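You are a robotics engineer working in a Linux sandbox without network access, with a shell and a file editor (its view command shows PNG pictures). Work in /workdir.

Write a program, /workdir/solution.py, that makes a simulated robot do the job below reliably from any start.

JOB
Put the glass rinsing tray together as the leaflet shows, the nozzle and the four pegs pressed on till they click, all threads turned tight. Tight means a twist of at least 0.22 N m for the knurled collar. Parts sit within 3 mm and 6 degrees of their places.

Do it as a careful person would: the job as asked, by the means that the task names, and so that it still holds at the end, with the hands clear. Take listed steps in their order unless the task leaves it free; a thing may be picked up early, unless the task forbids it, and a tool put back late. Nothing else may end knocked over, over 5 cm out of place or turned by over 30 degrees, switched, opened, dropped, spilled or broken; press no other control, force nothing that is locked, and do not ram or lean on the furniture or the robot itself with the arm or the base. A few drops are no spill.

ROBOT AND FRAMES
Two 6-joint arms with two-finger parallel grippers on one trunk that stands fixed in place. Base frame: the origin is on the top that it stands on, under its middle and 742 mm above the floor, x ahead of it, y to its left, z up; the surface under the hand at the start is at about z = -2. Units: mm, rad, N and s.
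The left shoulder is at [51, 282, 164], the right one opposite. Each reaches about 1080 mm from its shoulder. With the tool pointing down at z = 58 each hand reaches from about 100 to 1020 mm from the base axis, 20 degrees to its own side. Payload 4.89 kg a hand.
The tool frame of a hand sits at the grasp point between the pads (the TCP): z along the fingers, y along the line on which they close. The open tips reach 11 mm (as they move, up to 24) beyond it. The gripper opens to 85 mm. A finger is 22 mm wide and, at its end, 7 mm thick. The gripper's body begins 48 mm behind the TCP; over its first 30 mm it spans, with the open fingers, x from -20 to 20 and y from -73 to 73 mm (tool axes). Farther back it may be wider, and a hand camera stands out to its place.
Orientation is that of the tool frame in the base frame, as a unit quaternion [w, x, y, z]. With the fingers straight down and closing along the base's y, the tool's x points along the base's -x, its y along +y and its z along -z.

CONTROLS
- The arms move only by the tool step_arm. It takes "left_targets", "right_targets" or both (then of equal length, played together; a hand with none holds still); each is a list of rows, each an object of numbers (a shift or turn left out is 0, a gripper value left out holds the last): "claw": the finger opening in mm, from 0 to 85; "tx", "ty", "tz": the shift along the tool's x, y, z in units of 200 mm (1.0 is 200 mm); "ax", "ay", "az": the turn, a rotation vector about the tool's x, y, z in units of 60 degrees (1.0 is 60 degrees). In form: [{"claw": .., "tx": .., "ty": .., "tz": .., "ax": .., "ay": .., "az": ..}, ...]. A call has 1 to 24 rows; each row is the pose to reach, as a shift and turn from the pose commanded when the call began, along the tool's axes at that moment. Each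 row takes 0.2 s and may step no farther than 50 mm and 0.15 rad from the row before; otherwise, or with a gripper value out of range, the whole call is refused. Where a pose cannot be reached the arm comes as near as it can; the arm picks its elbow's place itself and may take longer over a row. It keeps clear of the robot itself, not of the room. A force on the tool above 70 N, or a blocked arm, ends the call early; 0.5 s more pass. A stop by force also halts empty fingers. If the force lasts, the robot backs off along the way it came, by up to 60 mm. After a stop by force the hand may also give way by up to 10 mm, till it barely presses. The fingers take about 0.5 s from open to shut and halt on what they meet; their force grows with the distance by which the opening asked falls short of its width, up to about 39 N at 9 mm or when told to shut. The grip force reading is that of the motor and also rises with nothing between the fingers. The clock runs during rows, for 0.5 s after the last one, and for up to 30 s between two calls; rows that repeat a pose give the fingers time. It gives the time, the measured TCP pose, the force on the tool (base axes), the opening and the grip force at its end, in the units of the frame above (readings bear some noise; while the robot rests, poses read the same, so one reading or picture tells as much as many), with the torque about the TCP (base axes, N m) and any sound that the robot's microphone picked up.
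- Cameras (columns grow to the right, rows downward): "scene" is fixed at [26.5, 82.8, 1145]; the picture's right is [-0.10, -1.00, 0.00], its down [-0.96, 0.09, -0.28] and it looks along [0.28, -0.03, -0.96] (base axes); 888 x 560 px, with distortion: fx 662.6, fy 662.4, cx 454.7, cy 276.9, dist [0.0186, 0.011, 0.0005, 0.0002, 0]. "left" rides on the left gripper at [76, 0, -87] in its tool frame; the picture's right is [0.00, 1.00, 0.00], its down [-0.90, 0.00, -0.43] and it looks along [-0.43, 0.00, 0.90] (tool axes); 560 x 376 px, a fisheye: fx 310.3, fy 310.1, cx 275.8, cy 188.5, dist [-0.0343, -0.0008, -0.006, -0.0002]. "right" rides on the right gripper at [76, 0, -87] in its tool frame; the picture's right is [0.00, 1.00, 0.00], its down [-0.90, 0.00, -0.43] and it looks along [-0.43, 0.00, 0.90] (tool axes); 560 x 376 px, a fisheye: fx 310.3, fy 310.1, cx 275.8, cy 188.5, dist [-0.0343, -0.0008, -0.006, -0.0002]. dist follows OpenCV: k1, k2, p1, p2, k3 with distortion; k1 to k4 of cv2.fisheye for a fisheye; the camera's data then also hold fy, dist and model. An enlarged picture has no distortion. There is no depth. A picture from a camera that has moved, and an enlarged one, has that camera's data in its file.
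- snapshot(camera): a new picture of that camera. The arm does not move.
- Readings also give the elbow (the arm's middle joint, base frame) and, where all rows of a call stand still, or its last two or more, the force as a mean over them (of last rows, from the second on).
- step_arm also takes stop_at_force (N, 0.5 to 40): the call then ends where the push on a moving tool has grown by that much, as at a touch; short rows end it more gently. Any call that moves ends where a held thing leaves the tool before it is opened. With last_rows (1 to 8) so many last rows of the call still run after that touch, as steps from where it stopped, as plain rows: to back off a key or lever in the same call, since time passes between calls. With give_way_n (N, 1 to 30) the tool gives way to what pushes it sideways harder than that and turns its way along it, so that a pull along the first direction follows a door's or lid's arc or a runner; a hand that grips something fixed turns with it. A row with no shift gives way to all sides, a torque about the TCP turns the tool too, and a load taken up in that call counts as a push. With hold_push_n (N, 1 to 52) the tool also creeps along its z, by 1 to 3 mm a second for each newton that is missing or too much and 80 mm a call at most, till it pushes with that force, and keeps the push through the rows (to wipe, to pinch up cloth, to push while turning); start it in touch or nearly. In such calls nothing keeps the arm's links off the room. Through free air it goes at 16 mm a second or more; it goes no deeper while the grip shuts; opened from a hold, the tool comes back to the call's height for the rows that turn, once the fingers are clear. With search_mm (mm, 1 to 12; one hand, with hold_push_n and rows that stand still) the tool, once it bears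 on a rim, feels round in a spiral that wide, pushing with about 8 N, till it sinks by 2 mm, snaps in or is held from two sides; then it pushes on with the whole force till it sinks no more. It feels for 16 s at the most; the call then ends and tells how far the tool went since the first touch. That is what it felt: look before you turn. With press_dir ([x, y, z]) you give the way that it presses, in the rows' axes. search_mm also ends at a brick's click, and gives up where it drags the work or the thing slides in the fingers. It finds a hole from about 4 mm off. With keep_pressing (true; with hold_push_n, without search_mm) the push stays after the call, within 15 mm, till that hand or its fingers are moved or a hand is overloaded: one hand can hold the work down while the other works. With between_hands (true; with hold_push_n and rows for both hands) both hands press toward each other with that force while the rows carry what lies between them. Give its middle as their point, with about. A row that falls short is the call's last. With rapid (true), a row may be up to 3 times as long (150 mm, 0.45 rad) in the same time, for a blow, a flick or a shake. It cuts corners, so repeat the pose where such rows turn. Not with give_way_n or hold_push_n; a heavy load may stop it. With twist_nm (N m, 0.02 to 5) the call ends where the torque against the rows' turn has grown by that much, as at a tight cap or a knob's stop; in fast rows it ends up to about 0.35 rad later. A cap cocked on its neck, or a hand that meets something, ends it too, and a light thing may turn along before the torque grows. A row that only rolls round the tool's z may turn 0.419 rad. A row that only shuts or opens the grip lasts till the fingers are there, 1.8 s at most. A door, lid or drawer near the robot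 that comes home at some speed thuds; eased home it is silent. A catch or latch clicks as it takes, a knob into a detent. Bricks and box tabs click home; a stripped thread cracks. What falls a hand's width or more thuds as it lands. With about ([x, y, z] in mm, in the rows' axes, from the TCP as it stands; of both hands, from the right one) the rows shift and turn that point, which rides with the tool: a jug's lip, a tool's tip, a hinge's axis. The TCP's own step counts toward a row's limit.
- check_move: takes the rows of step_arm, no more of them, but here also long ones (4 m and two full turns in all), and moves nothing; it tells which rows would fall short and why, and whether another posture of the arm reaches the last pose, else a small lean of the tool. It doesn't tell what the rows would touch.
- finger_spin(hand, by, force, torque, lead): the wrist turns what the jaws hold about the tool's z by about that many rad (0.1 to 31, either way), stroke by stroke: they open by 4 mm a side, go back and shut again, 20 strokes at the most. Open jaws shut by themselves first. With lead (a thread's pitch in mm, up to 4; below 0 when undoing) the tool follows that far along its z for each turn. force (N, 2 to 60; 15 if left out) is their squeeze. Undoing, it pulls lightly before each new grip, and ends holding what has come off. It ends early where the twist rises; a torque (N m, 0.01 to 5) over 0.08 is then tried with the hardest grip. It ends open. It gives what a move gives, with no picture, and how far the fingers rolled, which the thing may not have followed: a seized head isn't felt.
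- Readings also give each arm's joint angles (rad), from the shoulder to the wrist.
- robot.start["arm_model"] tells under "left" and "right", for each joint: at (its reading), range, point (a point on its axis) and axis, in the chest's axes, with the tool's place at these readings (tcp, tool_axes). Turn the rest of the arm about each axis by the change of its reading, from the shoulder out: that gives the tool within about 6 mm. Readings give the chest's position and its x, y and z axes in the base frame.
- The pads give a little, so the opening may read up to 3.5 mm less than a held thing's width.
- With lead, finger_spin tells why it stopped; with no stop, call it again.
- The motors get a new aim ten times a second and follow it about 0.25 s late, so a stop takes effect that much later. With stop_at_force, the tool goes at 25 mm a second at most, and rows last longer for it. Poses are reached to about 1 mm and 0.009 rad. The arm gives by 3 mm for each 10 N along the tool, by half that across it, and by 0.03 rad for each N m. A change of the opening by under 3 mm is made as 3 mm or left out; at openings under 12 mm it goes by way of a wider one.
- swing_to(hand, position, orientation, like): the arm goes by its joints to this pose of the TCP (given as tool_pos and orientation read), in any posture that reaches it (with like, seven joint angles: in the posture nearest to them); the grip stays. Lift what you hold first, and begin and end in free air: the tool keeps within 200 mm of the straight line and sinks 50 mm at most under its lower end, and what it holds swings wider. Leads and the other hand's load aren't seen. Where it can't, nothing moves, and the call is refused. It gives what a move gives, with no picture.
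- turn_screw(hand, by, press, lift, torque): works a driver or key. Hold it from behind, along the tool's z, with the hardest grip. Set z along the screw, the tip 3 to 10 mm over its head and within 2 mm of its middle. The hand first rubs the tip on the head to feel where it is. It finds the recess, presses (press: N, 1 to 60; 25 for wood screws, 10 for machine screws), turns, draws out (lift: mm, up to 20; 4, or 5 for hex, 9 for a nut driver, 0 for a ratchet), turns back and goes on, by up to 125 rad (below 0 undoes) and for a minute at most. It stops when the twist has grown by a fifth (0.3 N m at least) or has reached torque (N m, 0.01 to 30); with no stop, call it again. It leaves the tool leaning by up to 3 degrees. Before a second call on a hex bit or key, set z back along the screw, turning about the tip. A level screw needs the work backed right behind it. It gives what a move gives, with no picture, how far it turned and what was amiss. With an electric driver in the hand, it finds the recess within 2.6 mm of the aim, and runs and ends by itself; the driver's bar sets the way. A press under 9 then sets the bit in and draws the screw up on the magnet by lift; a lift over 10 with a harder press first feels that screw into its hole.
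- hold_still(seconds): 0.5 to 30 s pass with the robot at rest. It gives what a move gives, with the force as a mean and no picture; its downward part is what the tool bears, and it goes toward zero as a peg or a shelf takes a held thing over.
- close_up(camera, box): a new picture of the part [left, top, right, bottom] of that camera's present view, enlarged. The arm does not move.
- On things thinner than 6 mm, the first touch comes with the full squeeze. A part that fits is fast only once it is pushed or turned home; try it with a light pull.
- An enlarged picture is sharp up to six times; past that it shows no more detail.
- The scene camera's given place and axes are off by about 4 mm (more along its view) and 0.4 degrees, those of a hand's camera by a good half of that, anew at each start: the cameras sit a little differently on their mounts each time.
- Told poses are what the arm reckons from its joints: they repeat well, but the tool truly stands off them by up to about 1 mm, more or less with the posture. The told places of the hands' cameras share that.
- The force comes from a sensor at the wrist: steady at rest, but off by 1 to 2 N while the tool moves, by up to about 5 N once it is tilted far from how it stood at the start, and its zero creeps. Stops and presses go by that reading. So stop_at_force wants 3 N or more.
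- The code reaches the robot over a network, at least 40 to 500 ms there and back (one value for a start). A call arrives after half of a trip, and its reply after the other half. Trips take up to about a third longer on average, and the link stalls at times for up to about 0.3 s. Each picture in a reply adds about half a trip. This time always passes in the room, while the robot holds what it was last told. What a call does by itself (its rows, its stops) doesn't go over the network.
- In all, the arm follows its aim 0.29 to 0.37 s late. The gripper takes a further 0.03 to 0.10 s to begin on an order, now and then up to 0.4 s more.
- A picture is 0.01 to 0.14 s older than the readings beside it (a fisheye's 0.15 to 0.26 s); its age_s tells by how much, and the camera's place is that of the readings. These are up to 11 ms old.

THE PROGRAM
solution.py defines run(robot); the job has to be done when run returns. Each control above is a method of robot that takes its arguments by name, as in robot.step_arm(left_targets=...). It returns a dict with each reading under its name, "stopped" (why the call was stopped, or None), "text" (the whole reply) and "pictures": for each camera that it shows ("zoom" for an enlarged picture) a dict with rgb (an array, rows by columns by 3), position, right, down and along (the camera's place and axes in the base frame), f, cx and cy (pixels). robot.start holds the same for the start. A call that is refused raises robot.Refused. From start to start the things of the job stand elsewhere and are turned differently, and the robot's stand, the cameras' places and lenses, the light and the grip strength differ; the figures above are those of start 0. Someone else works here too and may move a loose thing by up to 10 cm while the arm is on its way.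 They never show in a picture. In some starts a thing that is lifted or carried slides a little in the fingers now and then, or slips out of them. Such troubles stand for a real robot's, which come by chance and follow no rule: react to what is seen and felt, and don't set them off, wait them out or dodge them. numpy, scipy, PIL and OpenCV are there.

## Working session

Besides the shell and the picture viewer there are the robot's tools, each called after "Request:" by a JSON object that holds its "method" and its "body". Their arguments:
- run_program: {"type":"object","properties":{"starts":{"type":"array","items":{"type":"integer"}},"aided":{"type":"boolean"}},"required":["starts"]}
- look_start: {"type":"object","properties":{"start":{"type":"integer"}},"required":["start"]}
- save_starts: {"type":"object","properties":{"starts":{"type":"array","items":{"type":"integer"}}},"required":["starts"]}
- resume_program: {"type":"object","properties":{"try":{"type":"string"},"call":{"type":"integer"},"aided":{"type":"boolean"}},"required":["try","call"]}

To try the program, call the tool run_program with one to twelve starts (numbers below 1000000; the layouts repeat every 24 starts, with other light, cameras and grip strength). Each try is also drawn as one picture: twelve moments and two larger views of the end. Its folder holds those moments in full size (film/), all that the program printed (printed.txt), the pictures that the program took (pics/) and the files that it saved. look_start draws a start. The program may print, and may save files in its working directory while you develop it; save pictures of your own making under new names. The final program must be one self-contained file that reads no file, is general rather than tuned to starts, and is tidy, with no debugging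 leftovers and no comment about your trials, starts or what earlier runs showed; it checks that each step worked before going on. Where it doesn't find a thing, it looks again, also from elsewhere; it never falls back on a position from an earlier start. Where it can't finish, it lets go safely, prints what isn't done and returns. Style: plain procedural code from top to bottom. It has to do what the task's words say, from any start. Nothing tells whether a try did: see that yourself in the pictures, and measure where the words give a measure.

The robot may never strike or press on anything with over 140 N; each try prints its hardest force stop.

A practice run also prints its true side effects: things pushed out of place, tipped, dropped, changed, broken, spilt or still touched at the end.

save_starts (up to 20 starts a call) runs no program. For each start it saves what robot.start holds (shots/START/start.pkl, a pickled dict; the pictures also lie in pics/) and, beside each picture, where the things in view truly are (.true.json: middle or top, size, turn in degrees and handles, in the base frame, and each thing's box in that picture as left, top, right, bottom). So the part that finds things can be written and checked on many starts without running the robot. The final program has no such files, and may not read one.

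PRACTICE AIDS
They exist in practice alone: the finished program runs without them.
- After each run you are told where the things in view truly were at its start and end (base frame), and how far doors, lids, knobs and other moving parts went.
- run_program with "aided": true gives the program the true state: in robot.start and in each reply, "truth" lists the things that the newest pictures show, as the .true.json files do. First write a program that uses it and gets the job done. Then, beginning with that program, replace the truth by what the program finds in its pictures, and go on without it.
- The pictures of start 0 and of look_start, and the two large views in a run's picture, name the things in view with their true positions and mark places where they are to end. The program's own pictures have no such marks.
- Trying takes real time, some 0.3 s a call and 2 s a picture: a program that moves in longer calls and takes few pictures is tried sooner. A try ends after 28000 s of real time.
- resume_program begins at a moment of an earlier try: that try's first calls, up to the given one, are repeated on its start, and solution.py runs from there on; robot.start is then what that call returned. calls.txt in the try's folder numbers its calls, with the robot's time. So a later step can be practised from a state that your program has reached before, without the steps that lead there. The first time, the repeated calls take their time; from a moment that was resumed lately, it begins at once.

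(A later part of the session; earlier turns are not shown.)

```bash
cd /workdir && ls && wc -l src/*.py && cat src/0*.py src/10_shapes.py
```

```text
dev
pics
runs
shots
solution.py
src
start0
v
   42 src/05_debug.py
  152 src/10_shapes.py
  139 src/20_vision.py
  173 src/30_arm.py
  174 src/40_move.py
  159 src/45_find.py
   86 src/48_survey.py
   47 src/50_calibrate.py
   85 src/60_plan.py
  252 src/70_handle.py
   35 src/80_setup.py
  106 src/90_run.py
 1450 total
import pickle as _pk, time as _tm, os as _os  #D
_LOG = {'n': 0, 'v': 0, 't0': _tm.time()}  #D
def _fmt(a):  #D
    import numpy as np  #D
    if isinstance(a, tuple) and len(a) == 2 and getattr(a[1], 'shape', 0) == (3, 3):  #D
        return '%s ax%s yaw%.1f' % (np.round(a[0], 2).tolist(), np.round(a[1][:, 2], 3).tolist(), np.degrees(np.arctan2(a[1][1, 0], a[1][0, 0])))  #D
    if isinstance(a, (np.ndarray, float, np.floating)):  #D
        return str(np.round(a, 2).tolist())  #D
    return str(a)  #D
def log(*a):  #D
    open('log.txt', 'a').write('[%d v%d %ds] ' % (_LOG['n'], _LOG['v'], _tm.time() - _LOG['t0']) + ' '.join(_fmt(x) for x in a) + '\n')  #D
def log_call(job, control, arguments, reply):  #D
    _LOG['n'] += 1  #D
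    known = ('clock', 'stop', 'head pan', 'left_', 'right_', 'chest', 'left joints allow', 'right joints allow')  #D
    extra = [l for l in reply['text'].split('\n') if not l.startswith(known) and 'times; it has' not in l]  #D
    h = arguments.get('hand') or ('left' if 'left_targets' in arguments else 'right' if 'right_targets' in arguments else None)  #D
    if h:  #D
        log('   .', control, h, len(arguments.get(h + '_targets', [])), {k: v for k, v in arguments.items() if 'targets' not in k and k != 'hand'} or '', reply.get(h + '_tool_pos'), 'F', reply.get(h + '_force'), 'T', reply.get(h + '_torque'), 'w', reply.get(h + '_gripper_width'), reply.get(h + '_finger_force'))  #D
    if extra or reply['stopped']:  #D
        log('   !', reply['stopped'], '|', ' ; '.join(extra))  #D
def log_view(job, view):  #D
    _LOG['v'] += 1  #D
    import cv2  #D
    v = dict(view, rgb=cv2.imencode('.jpg', view['rgb'], [cv2.IMWRITE_JPEG_QUALITY, 97, cv2.IMWRITE_JPEG_SAMPLING_FACTOR, cv2.IMWRITE_JPEG_SAMPLING_FACTOR_444])[1], truth=job['now'].get('truth'), n=_LOG['n'], table=job['table'], mount=camera_in_tool(job, view['hand']))  #D
    _pk.dump(v, open('views.pkl', 'ab'))  #D
_NAMES = {'rinser pan': 'pan', 'drain strainer': 'strainer', 'valve stem': 'stem', 'red seal': 'seal', 'black rinser star': 'star', 'drip grid': 'grid', 'knurled collar': 'collar', 'spray nozzle': 'nozzle', 'blue glass peg': 'peg', 'stem holder': 'holder'}  #D
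def log_error(job, what, kind, pose, *more):  #D
    import numpy as np  #D
    m = middle_of(kind, pose)  #D
    T = [t for t in job['now'].get('truth') or [] if _NAMES.get(t['name']) == kind]  #D
    t = min(T, key=lambda t: length(m - t['centre'])) if T else None  #D
    log(what, kind, pose, *more, *(['ERR', np.round(m - t['centre'], 1), 'tilt', t['tilt'], 'yaw', t['yaw']] if t else []))  #D
def log_state(job, name):  #D
    _pk.dump({k: v for k, v in job.items() if k not in ('robot', 'now', 'green')}, open('job_%d.pkl' % _LOG['n'], 'wb'))  #D
    log('=====', name)  #D
_RESUME, _LAST_STEP, _MOST_FAILURES = None, 12, 2  #D
def load_job(robot):  #D
    import glob  #D
    if _RESUME:  #D
        job = _pk.load(open('/workdir/runs/%s/job_%d.pkl' % _RESUME, 'rb'))  #D
        job.update(robot=robot, now=robot.start); _LOG['n'] = _RESUME[1]  #D
        return job  #D
"""Assembles the glass rinsing tray: stem, strainer, seal, collar, star, nozzle, two grids, four pegs.

Lengths are in mm. A pose is a pair (position, axes); a thing's origin is the middle of its foot, z along its axis.
"""
from itertools import combinations, product

import cv2
import numpy as np
from scipy.optimize import least_squares
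from scipy.spatial.transform import Rotation

X, Y, Z = np.eye(3)
RANDOM = np.random.default_rng(0)


# ---------------------------------------------------------------- geometry

def turn(vector):
    return Rotation.from_rotvec(vector).as_matrix()


def turn_of(axes):
    return Rotation.from_matrix(axes).as_rotvec()


def length(v):
    return np.sqrt(np.sum(np.square(v), axis=-1))


def unit(v):
    return v / np.maximum(length(v), 1e-9)[..., None]


def heading(v):
    return np.arctan2(v[1], v[0])


def upright(x, y, z, yaw=0.0):
    return np.array([x, y, z], float), turn(Z * yaw)


def compose(a, b):
    return a[0] + a[1] @ b[0], a[1] @ b[1]


def invert(a):
    return -a[1].T @ a[0], a[1].T


def shifted(pose, shift):
    return pose[0] + shift, pose[1]


def to_base(pose, points):
    return points @ pose[1].T + pose[0]


def to_local(pose, points):
    return (points - pose[0]) @ pose[1]


# ---------------------------------------------------------------- shapes of the things

def block(x, y, z0, z1, half_x=0.0, half_y=0.0, radius=0.0):
    """An upright box whose outline is widened by radius; with no halves it is a cylinder."""
    return [x, y, (z0 + z1) / 2, half_x, half_y, (z1 - z0) / 2, radius]


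def block_distance(points, blocks):
    """Signed distance of each point from the nearest of the blocks."""
    d = np.abs(points[..., None, :] - blocks[:, :3]) - blocks[:, 3:6]
    dx, dy, dz = d[..., 0], d[..., 1], d[..., 2]
    flat = np.hypot(np.maximum(dx, 0), np.maximum(dy, 0)) + np.minimum(np.maximum(dx, dy), 0) - blocks[:, 6]
    return (np.hypot(np.maximum(flat, 0), np.maximum(dz, 0)) + np.minimum(np.maximum(flat, dz), 0)).min(-1)


def ring(z, radius, x=0.0, y=0.0, count=36):
    """Points of a level circle, each with its tangent."""
    a = np.linspace(0, 2 * np.pi, count, endpoint=False)
    return np.stack([x + radius * np.cos(a), y + radius * np.sin(a), z + 0 * a, -np.sin(a), np.cos(a), 0 * a], 1)


def line(a, b, count):
    a, b = np.array(a, float), np.array(b, float)
    return np.hstack([np.linspace(a, b, count), np.tile(unit(b - a), (count, 1))])


def rectangle(z, half_x, half_y, corner, count):
    x, y = half_x - corner, half_y - corner
    return np.vstack([line((-x, s * half_y, z), (x, s * half_y, z), count) for s in (-1, 1)]
                     + [line((s * half_x, -y, z), (s * half_x, y, z), count) for s in (-1, 1)])


def flank(z0, r0, z1, r1, count, x=0.0, y=0.0):
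    """Sections (x, y, z, radius, slope) of a turned surface, whose outline depends on the view."""
    return np.linspace([x, y, z0, r0, (r1 - r0) / (z1 - z0)], [x, y, z1, r1, (r1 - r0) / (z1 - z0)], count)


def shape(blocks, edges, flanks=()):
    blocks = np.array(blocks, float)
    height = (blocks[:, 2] + blocks[:, 5]).max()
    radius = (length(np.abs(blocks[:, :2]) + blocks[:, 3:5]) + blocks[:, 6]).max()
    return dict(blocks=blocks, edges=np.vstack(edges), flanks=np.vstack([np.zeros((0, 5)), *flanks]),
                height=height, radius=radius, size=np.hypot(radius, height / 2))


BOSS_X, DRAIN_X, GRID_X, POST_Y = 96.0, -15.0, (-108.0, -15.0), 48.0
POSTS = [(x, y) for x in GRID_X for y in (-POST_Y, POST_Y)]
GRID_HOLES = [(11.0 * i, 11.0 * j) for i in (-3, -2, -1, 1, 2, 3) for j in range(-6, 7) if abs(i) > 1 or abs(j) < 4]

SHAPES = {
    'pan': shape(
        [block(0, 0, 0, 12, 160, 80), block(BOSS_X, 0, 0, 32, radius=15), block(DRAIN_X, 0, 0, 16, radius=20)]
        + [block(0, y, 0, 38, 160, 1.5) for y in (-78.5, 78.5)] + [block(x, 0, 0, 38, 1.5, 80) for x in (-158.5, 158.5)]
        + [block(x, y, 0, 55, radius=4) for x, y in POSTS],
        [ring(34, 14.5, BOSS_X), ring(34, 8, BOSS_X), ring(18, 17, DRAIN_X, count=48), rectangle(38.3, 158, 78, 12, 20)]
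        + [ring(55, 1.5, x, y, 12) for x, y in POSTS],
        [flank(42, 4, 50, 4, 5, x, y) for x, y in POSTS]),
    'stem': shape(
        [block(0, 0, 0, 48, radius=6), block(0, 0, 0, 73, radius=4)],
        [ring(73, 2, count=16), ring(49, 5, count=16), ring(48, 6, count=16)],
        [flank(20, 6, 47, 6, 14), flank(51, 4, 69, 4, 10)]),
    'holder': shape([block(0, 0, 0, 22, 25, 25)], [rectangle(22, 24.7, 24.7, 2, 12)]),
    'strainer': shape(
        [block(0, 0, 0, 8, radius=15), block(0, 0, 0, 21, radius=6)],
        [ring(8, 15, count=48), ring(8, 6, count=20), ring(20, 6, count=20), ring(21, 5, count=20)],
        [flank(10, 6, 19, 6, 5)]),
    'seal': shape(
        [block(0, 0, 0, 8.3, radius=13)],
        [ring(0.8, 13), ring(8.2, 13), ring(8, 6.7)], [flank(2, 13, 7, 13, 3)]),
    'collar': shape([block(0, 0, 0, 25, radius=21)], [ring(25, 19.8, count=60), ring(25, 6.7)]),
    'star': shape(
        [block(0, 0, 0, 9, radius=48), block(0, 0, 0, 14, radius=12)],
        [ring(9, 47.3, count=48), ring(9, 41.7, count=48), ring(14, 11.4), ring(14, 4.4, count=24)]),
    'nozzle': shape(
        [block(0, 0, 0, 17, radius=9), block(0, 0, 0, 21, radius=6.5)],
        [ring(21, 6.5), ring(0.4, 9), ring(17, 9)], [flank(2, 9, 16, 9, 7)]),
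    'grid': shape(
        [block(0, 0, 0, 28, 44, 74), block(0, 0, 0, 46, 3, 18)],
        [rectangle(28, 44, 74, 3, 16), ring(28, 5, 0, -POST_Y, 24), ring(28, 5, 0, POST_Y, 24)]
        + [ring(28, 2.6, x, y, 6) for x, y in GRID_HOLES]),
    'peg': shape(
        [block(0, 0, 0, 17, radius=12), block(0, 0, 0, 42, radius=9.4), block(0, 0, 0, 65, radius=8),
         block(0, 0, 0, 71, radius=5.5)],
        [ring(0.6, 12), ring(16.4, 12), ring(69, 5.5, count=20)],
        [flank(2, 12, 15, 12, 8), flank(19, 10.4, 62, 7.9, 22), flank(65, 7.3, 68, 5.9, 3)]),
}



def middle_of(kind, pose):
    return to_base(pose, Z * SHAPES[kind]['height'] / 2)
```

```bash
cd /workdir && cat src/20_vision.py src/30_arm.py
```

```text
# ---------------------------------------------------------------- fitting shapes to pictures
# A view is an enlarged picture with its camera's pose; its axes are right, down and along.

def project(view, points):
    q = to_local(view['pose'], points)
    return q[..., :2] / np.maximum(q[..., 2:], 1.0) * view['f'] + view['centre']


def on_level(view, pixels, z):
    """Where the rays through these pixels meet the height z."""
    eye, axes = view['pose']
    flat = (np.asarray(pixels, float) - view['centre']) / view['f']
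    rays = np.concatenate([flat, np.ones_like(flat[..., :1])], -1) @ axes.T
    return eye + rays * (z - eye[2]) / np.minimum(rays[..., 2:], -1e-3)


def in_picture(view, pixels, border=5):
    return np.all((pixels > border) & (pixels < np.array(view['rgb'].shape[1::-1]) - 1 - border), -1)


def sample(image, pixels):
    return cv2.remap(image, pixels.astype(np.float32), None, cv2.INTER_LINEAR)


def edge_field(rgb):
    """For each pixel, the cosine and sine of twice its edge's direction, weighted from 0 (grain) to 1 (clear edge)."""
    logs = cv2.GaussianBlur(np.log(rgb.astype(np.float32) + 14), (0, 0), 0.9)
    gx, gy = cv2.Sobel(logs, cv2.CV_32F, 1, 0), cv2.Sobel(logs, cv2.CV_32F, 0, 1)
    xx, yy, xy = (gx * gx).sum(2), (gy * gy).sum(2), (gx * gy).sum(2)
    power = xx + yy
    grain = 6 * np.median(power[power > 0]) + 0.01 if power.any() else 1.0
    return np.dstack([xx - yy, 2 * xy]) / (power + np.float32(grain))[..., None]


def outline(view, kind, pose, screens):
    """The thing's edge points (own frame) that the view can show, and their normals in the picture.

    screens lists what else may hide them, as (pose, blocks).
    """
    form = SHAPES[kind]
    eye = to_local(pose, view['pose'][0])
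    middle, radius, slope = form['flanks'][:, :3], form['flanks'][:, 3], form['flanks'][:, 4]
    to_eye = eye - middle
    cosine = (radius + slope * to_eye[:, 2]) / np.maximum(length(to_eye[:, :2]), 1e-6)
    rows = [form['edges']]
    for side in (-1, 1):
        a = np.arctan2(to_eye[:, 1], to_eye[:, 0]) + side * np.arccos(np.clip(cosine, -1, 1))
        out = np.stack([np.cos(a), np.sin(a), 0 * a], 1)
        rows.append(np.hstack([middle + out * radius[:, None], Z + out * slope[:, None]])[np.abs(cosine) < 0.6])
    rows = np.vstack(rows)
    points = to_base(pose, rows[:, :3])
    pixels = project(view, points)
    along = unit(project(view, to_base(pose, rows[:, :3] + 0.01 * rows[:, 3:])) - pixels)
    shown = in_picture(view, pixels)
    rays = view['pose'][0] - points
    far = np.maximum(length(rays)[:, None] - np.arange(40, 150, 5), 110)
    distances = np.hstack([np.tile(np.geomspace(1.5, 110, 26), (len(rays), 1)), far])
    sight = points[:, None] + unit(rays)[:, None] * distances[..., None]
    for place, blocks in screens:
        shown[shown] = block_distance(to_local(place, sight[shown]), blocks).min(1, initial=0) > -0.7
    return rows[shown, :3], along[shown] @ [[0, -1], [1, 0]]


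def outlines(view, parts, pose, screens):
    """The same for parts (kind, seat) that move as one."""
    screens = [(compose(pose, seat), SHAPES[kind]['blocks']) for kind, seat in parts] + [*screens, *view['screens']]
    points, normals = zip(*(outline(view, kind, compose(pose, seat), screens) for kind, seat in parts))
    return np.vstack([to_base(seat, own) for (_, seat), own in zip(parts, points)]), np.vstack(normals)


def nudged(pose, pivot, step):
    """The pose after a shift step[:3] and a turn step[3:] about the pivot."""
    spin = turn(step[3:])
    return pivot + spin @ (pose[0] - pivot) + step[:3], spin @ pose[1]


def pixel_slopes(view, pose, pivot, points):
    """The points' pixels, and how they move with each of the six ways of nudging the pose."""
    pixels = project(view, to_base(pose, points))
    moved = [project(view, to_base(nudged(pose, pivot, step), points)) for step in 1e-4 * np.eye(6)]
    return pixels, (np.stack(moved, -1) - pixels[..., None]) / 1e-4


def nearest_edges(view, pixels, normals):
    """For each pixel, how far along its normal the picture's edge lies, and whether there is one."""
    steps = np.arange(-3.5, 3.6, 0.5)
    profile = sample(view['smooth'], pixels[:, None] + normals[:, None] * steps[:, None])
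    slope = length(profile[:, 2:] - profile[:, :-2])
    left, mid, right = slope[:, :-2], slope[:, 1:-1], slope[:, 2:]
    merit = np.where((mid >= left) & (mid > right), np.sqrt(mid) * np.exp(-steps[2:-2] ** 2 / 4), 0)
    at = np.arange(len(pixels)), merit.argmax(1)
    bend = np.maximum(2 * mid[at] - left[at] - right[at], 1e-6)
    offset = steps[2:-2][at[1]] + np.clip(0.25 * (right[at] - left[at]) / bend, -0.25, 0.25)
    field = sample(view['field'], (pixels + normals * offset[:, None])[None])[0]
    return offset, (merit[at] > 0) & ((field * doubled(normals)).sum(1) > 0.25)


def doubled(normals):
    return np.stack([normals[..., 0] ** 2 - normals[..., 1] ** 2, 2 * normals[..., 0] * normals[..., 1]], -1)


def fit(view, kind, pose, spread, screens=(), riders=()):
    """Moves the pose until the thing's edges lie on the picture's; gives it and the share of edges that were found.

    spread is how unsure the pose is: three shifts and three turns in the axes that the poses are given in.
    riders are the parts (kind, seat) that are fast on the thing.
    """
    if 'field' not in view:
        view['field'] = edge_field(view['rgb'])
        view['smooth'] = cv2.GaussianBlur(view['rgb'].astype(np.float32), (0, 0), 0.8)
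    parts, spread = [(kind, upright(0, 0, 0)), *riders], np.array(spread, float)
    pivot = middle_of(kind, pose)
    points, normals = outlines(view, parts, pose, screens)
    if len(points) < 20:
        return pose, 0.0
    pixels, slopes = pixel_slopes(view, pose, pivot, points)
    blur = np.sqrt(np.square(slopes * spread).sum((1, 2)).mean()) / 5
    best, scale = np.zeros((1, 6)), 1.0
    while scale * blur > 0.25:
        tries = np.vstack([best, best[np.arange(600) % len(best)] + RANDOM.normal(size=(600, 6)) * spread * scale])
        field = cv2.GaussianBlur(view['field'], (0, 0), min(max(scale * blur, 0.6), 10))
        merit = (sample(field, pixels + np.moveaxis(slopes @ tries.T, 2, 0)) * doubled(normals)).sum((1, 2))
        best, scale = tries[np.argsort(-merit)[:12]], scale * 0.55
    step = best[0]
    points, normals = outlines(view, parts, nudged(pose, pivot, step), screens)
    if len(points) < 20:
        return pose, 0.0
    for _ in range(6):
        pixels, slopes = pixel_slopes(view, nudged(pose, pivot, step), pivot + step[:3], points)
        offset, found = nearest_edges(view, pixels, normals)
        weight = found / (1 + (offset / 0.7) ** 2)
        a = np.einsum('ni,nij->nj', normals, slopes) * spread
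        pull = a.T @ (weight * offset) - step / np.maximum(spread, 1e-9)
        step = step + spread * np.linalg.solve(a.T @ (a * weight[:, None]) + np.eye(6), pull)
    slack = max(1.2, 0.25 * view['f'] / length(pivot - view['pose'][0]))
    view['last'] = (pixels, normals, offset, found, points)  #D
    return nudged(pose, pivot, step), float(np.sum(found & (np.abs(offset) < slack)) / max(len(points), 40))


# ---------------------------------------------------------------- the arms
# Joints are rows of six angles. The arms and hands are covered with balls (x, y, z, radius) to keep them clear.

SIDE = {'left': 1.0, 'right': -1.0}
OTHER = {'left': 'right', 'right': 'left'}
SHOULDER = np.array([60.0, 420.0, 164.0])
UPPER_ARM, FOREARM, WRIST_SIDE, WRIST_LINK, TOOL_LENGTH = 425.0, 392.0, 134.0, 100.0, 242.0
JOINT_LOW = np.array([-2.4, -1.3, 0.3, -1.0, 0.3, -2.9])
JOINT_HIGH = np.array([2.4, 1.8, 2.78, 4.6, 2.84, 2.9])
CAMERA_PLACE = np.array([76.0, 0.0, -87.0])
CAMERA_AXES = np.array([[0, 1, 0], [-0.90264, 0, -0.43040], [-0.43040, 0, 0.90264]]).T
WIDE_OPEN = 85.0
PARKS = [np.array([-out, -0.25, 1.65, 1.4, np.pi / 2, 0.0]) for out in (0.6, 0.0, 1.4, -0.5)]


def hand_axes(yaw, lean):
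    """Fingers down, closing along the turned y; a lean above 0 tips the wrist away from the camera's side."""
    return turn(Z * yaw) @ np.diag([-1.0, 1.0, -1.0]) @ turn(Y * lean)


def tip_reach(opening):
    """How far the finger tips stand beyond the TCP."""
    return np.sqrt(57.5 ** 2 - (opening / 2 - 5.5) ** 2) - 33.0


def forward(hand, joints):
    """The tool's positions and axes, and the arm's balls from its foot to its wrist."""
    s, q = SIDE[hand], np.atleast_2d(joints).T[..., None]
    ahead, inward = np.cos(q[0]) * X - s * np.sin(q[0]) * Y, -np.sin(q[0]) * X - s * np.cos(q[0]) * Y
    shoulder = SHOULDER * [1, s, 1] + 0 * ahead
    upper = UPPER_ARM * (np.sin(q[1]) * ahead + np.cos(q[1]) * Z)
    fore = FOREARM * (np.sin(q[1] + q[2]) * ahead + np.cos(q[1] + q[2]) * Z)
    elbow, wrist, pitch = shoulder + upper, shoulder + upper + fore, q[1] + q[2] - q[3]
    link = np.cos(pitch) * ahead - np.sin(pitch) * Z
    z = np.cos(q[4]) * inward - np.sin(q[4]) * (np.sin(pitch) * ahead + np.cos(pitch) * Z)
    x = s * np.sin(q[5]) * np.cross(z, link) - np.cos(q[5]) * link
    balls = ([(shoulder - 130 * Z, 82), (shoulder - 60 * Z, 68)] + [(shoulder + d * inward, 72) for d in (0, 70, 138)]
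             + [(shoulder + 138 * inward + t * upper, r) for t, r in ((.18, 64), (.34, 54), (.5, 54), (.66, 54), (.82, 64))]
             + [(elbow + d * inward, 72) for d in (138, 70, 7)]
             + [(elbow + 7 * inward + t * fore, 47) for t in (.2, .33, .46, .6, .73, .86)]
             + [(wrist + d * inward, 50) for d in (-5, 45, 90, WRIST_SIDE)]
             + [(wrist + WRIST_SIDE * inward + 50 * link, 47)])
    return (wrist + WRIST_SIDE * inward + WRIST_LINK * link + TOOL_LENGTH * z, np.stack([x, np.cross(z, x), z], -1),
            np.stack([np.hstack([centre, r + 0 * q[0]]) for centre, r in balls], 1))


def inverse(hand, poses):
    """The joints for each pose, elbow up; a row of NaN where it is out of reach."""
    s = SIDE[hand]
    position, axes = np.array([p[0] for p in poses]), np.array([p[1] for p in poses])
    x, z = axes[..., 0], axes[..., 2]
    w = position - TOOL_LENGTH * z - SHOULDER * [1, s, 1]
    with np.errstate(invalid='ignore', divide='ignore'):
        q0 = -s * heading(w.T) - np.arcsin(WRIST_SIDE / length(w[:, :2]))
        c, n = np.cos(q0)[:, None], np.sin(q0)[:, None]
        ahead, inward = c * X - s * n * Y, -n * X - s * c * Y
        q4 = np.arccos((z * inward).sum(1))
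        pitch = np.arctan2(-(z * ahead).sum(1), -z[:, 2])
        link = np.cos(pitch)[:, None] * ahead - np.sin(pitch)[:, None] * Z
        w = w - WRIST_SIDE * inward - WRIST_LINK * link
        q2 = np.arccos((length(w) ** 2 - UPPER_ARM ** 2 - FOREARM ** 2) / (2 * UPPER_ARM * FOREARM))
        q1 = np.arctan2((w * ahead).sum(1), w[:, 2]) - np.arctan2(FOREARM * np.sin(q2), UPPER_ARM + FOREARM * np.cos(q2))
        q5 = np.arctan2(s * (x * np.cross(z, link)).sum(1), -(x * link).sum(1))
    joints = np.stack([q0, q1, q2, q1 + q2 - pitch, q4, q5], 1)
    joints[~np.all((joints > JOINT_LOW) & (joints < JOINT_HIGH), 1)] = np.nan
    return joints


def hand_balls(opening):
    """In the tool's frame: first the wrist (3), then the gripper's body and camera (6), then the fingers."""
    tip, y = tip_reach(opening), opening / 2
    finger = np.array([(0, 40 + opening / 7, -70, 24), (0, y / 2 + 32, tip / 2 - 59, 21)]
                      + [(x, y + 14, tip - 48, 16) for x in (-5, 5)]
                      + [(x, y + 6, tip - d, 8) for x in (-5, 5) for d in (19, 29)]
                      + [(x, y + 3.5, tip - d, 4) for x in (-7.5, 0, 7.5) for d in (4, 11)])
    body = [(0, 0, z, 44) for z in (-275, -240, -200, -160, -125)]
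    return np.vstack([body, [(0, 0, -70, 26), (81, 0, -99, 24), (55, 0, -118, 14), (-43, 0, -105, 22)],
                      finger, finger * [1, -1, 1, 1]])


def finger_blocks(opening):
    """The fingers in the tool's frame, for what they hide from the camera."""
    tip = tip_reach(opening)
    return np.array([block(0, s * (opening / 2 + out), tip - back, tip - front, half_x, half_y) for s in (-1, 1)
                     for out, back, front, half_x, half_y in ((3.5, 38, -1.5, 12.5, 5), (8, 38, 10, 12.5, 6),
                                                              (16, 90, 36, 20, 18))])


def load_balls(kind, pose):
    """Balls that fill a carried thing's outline, given its pose in the tool's frame."""
    balls = []
    for x, y, z, half_x, half_y, half_z, radius in SHAPES[kind]['blocks']:
        r = min(half_z, half_x + radius, 12.0)
        rim = rectangle(0, half_x - r, half_y - r, 0, 5) if half_x else ring(0, radius - r, count=int(radius - r) // 2 + 1)
        balls += [np.c_[to_base(pose, rim[:, :3] + [x, y, level]), np.full(len(rim), r)]
                  for level in np.linspace(z - half_z + r, z + half_z - r, int(np.ceil(half_z / r)))]
    return np.vstack(balls)


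def robot_balls(hand, joints, in_tool):
    """The arm's balls and those that ride on the tool, in the base frame, for each row of joints."""
    position, axes, arm = forward(hand, joints)
    centres = position[:, None] + in_tool[:, :3] @ np.swapaxes(axes, 1, 2)
    return arm, np.concatenate([centres, 0 * centres[..., :1] + in_tool[:, 3:]], -1)


def gap_between(a, b):
    return (length(a[:, :, None, :3] - b[:, None, :, :3]) - a[:, :, None, 3] - b[:, None, :, 3]).min((1, 2))


def gap_to_obstacles(balls, obstacles):
    """The least gap for each row of balls, 100 at the most. An obstacle is (pose, blocks)."""
    gaps = np.full(balls.shape[:2], 100.0)
    for pose, blocks in obstacles:
        local = to_local(pose, balls[..., :3])
        extent = blocks[:, 3:6] + blocks[:, 6:] * [1, 1, 0]
        outside = np.maximum((blocks[:, :3] - extent).min(0) - local, local - (blocks[:, :3] + extent).max(0))
        near = outside.max(-1) - balls[..., 3] < 40
        if near.any():
            gaps[near] = np.minimum(gaps[near], block_distance(local[near], blocks) - balls[near][:, 3])
    return gaps.min(1)


def clearance(hand, joints, in_tool, obstacles, other_joints=None):
    """For each row of joints, the room to spare toward the obstacles, the arm itself and the other arm."""
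    gaps = np.full(len(joints), -1000.0)
    reached = ~np.isnan(joints[:, 0])
    if reached.any():
        arm, tool = robot_balls(hand, joints[reached], in_tool)
        whole = np.concatenate([arm[:, 5:] + [0, 0, 0, 8], tool], 1)
        parts = [gap_to_obstacles(whole, obstacles),
                 gap_between(np.concatenate([arm[:, 18:], tool], 1), arm[:, :9]) - 10,
                 gap_between(tool[:, 4:], arm[:, 13:20]) - 5]
        if other_joints is not None:
            other = np.concatenate(robot_balls(OTHER[hand], other_joints, hand_balls(WIDE_OPEN)), 1)
            parts.append(gap_between(whole, other[:, other[0, :, 3] > 7]) - 15)
        gaps[reached] = np.min(parts, 0)
    return gaps


def joint_path(hand, corners, step=20.0):
    """Joints along straight legs from corner to corner, so fine that no part of the arm goes much over step."""
    path = [corners[0][None]]
    for a, b in zip(corners, corners[1:]):
        balls = np.concatenate(robot_balls(hand, np.linspace(a, b, 6), hand_balls(WIDE_OPEN)), 1)
        count = int(np.ceil(5 * length(np.diff(balls, axis=0)).max() / step)) + 1
        path.append(np.linspace(a, b, count + 1)[1:])
    return np.vstack(path)


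def plan_path(hand, start, goal, in_tool, obstacles, other_joints):
    """A clear way from start to goal, directly or over one or two other postures; None if there is none."""
    ends = clearance(hand, np.array([start, goal]), in_tool, obstacles, other_joints)
    position, axes, _ = forward(hand, [start, goal])
    above = [inverse(hand, [(p + Z * rise, a) for rise in (50, 120, 200)]) for p, a in zip(position, axes)]
    routes = [[]] + [[a, b] for a, b in zip(*above)]
    for scatter in (60, 150, 300):
        poses = [(position.mean(0) + RANDOM.normal(size=3) * scatter + Z * scatter,
                  hand_axes(RANDOM.uniform(-np.pi, np.pi), 0)) for _ in range(30)]
        vias = inverse(hand, poses)
        vias[:20, 5] = (start[5] + goal[5]) / 2
        vias = vias[clearance(hand, vias, in_tool, obstacles, other_joints) > 15]
        vias = sorted(vias, key=lambda via: length(via - start) + length(via - goal))
        routes += [[via] for via in vias] + [[above[0][1], via, above[1][1]] for via in vias]
    for route in routes:
        path = joint_path(hand, [start, *(via for via in route if not np.isnan(via[0])), goal])
        ramp = 2.0 * np.arange(len(path)) - 3
        needed = np.minimum(12, np.minimum(ends[0] + ramp, ends[1] + ramp[::-1]))
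        if np.all(clearance(hand, path, in_tool, obstacles, other_joints) >= needed):
            return path
    return None
```

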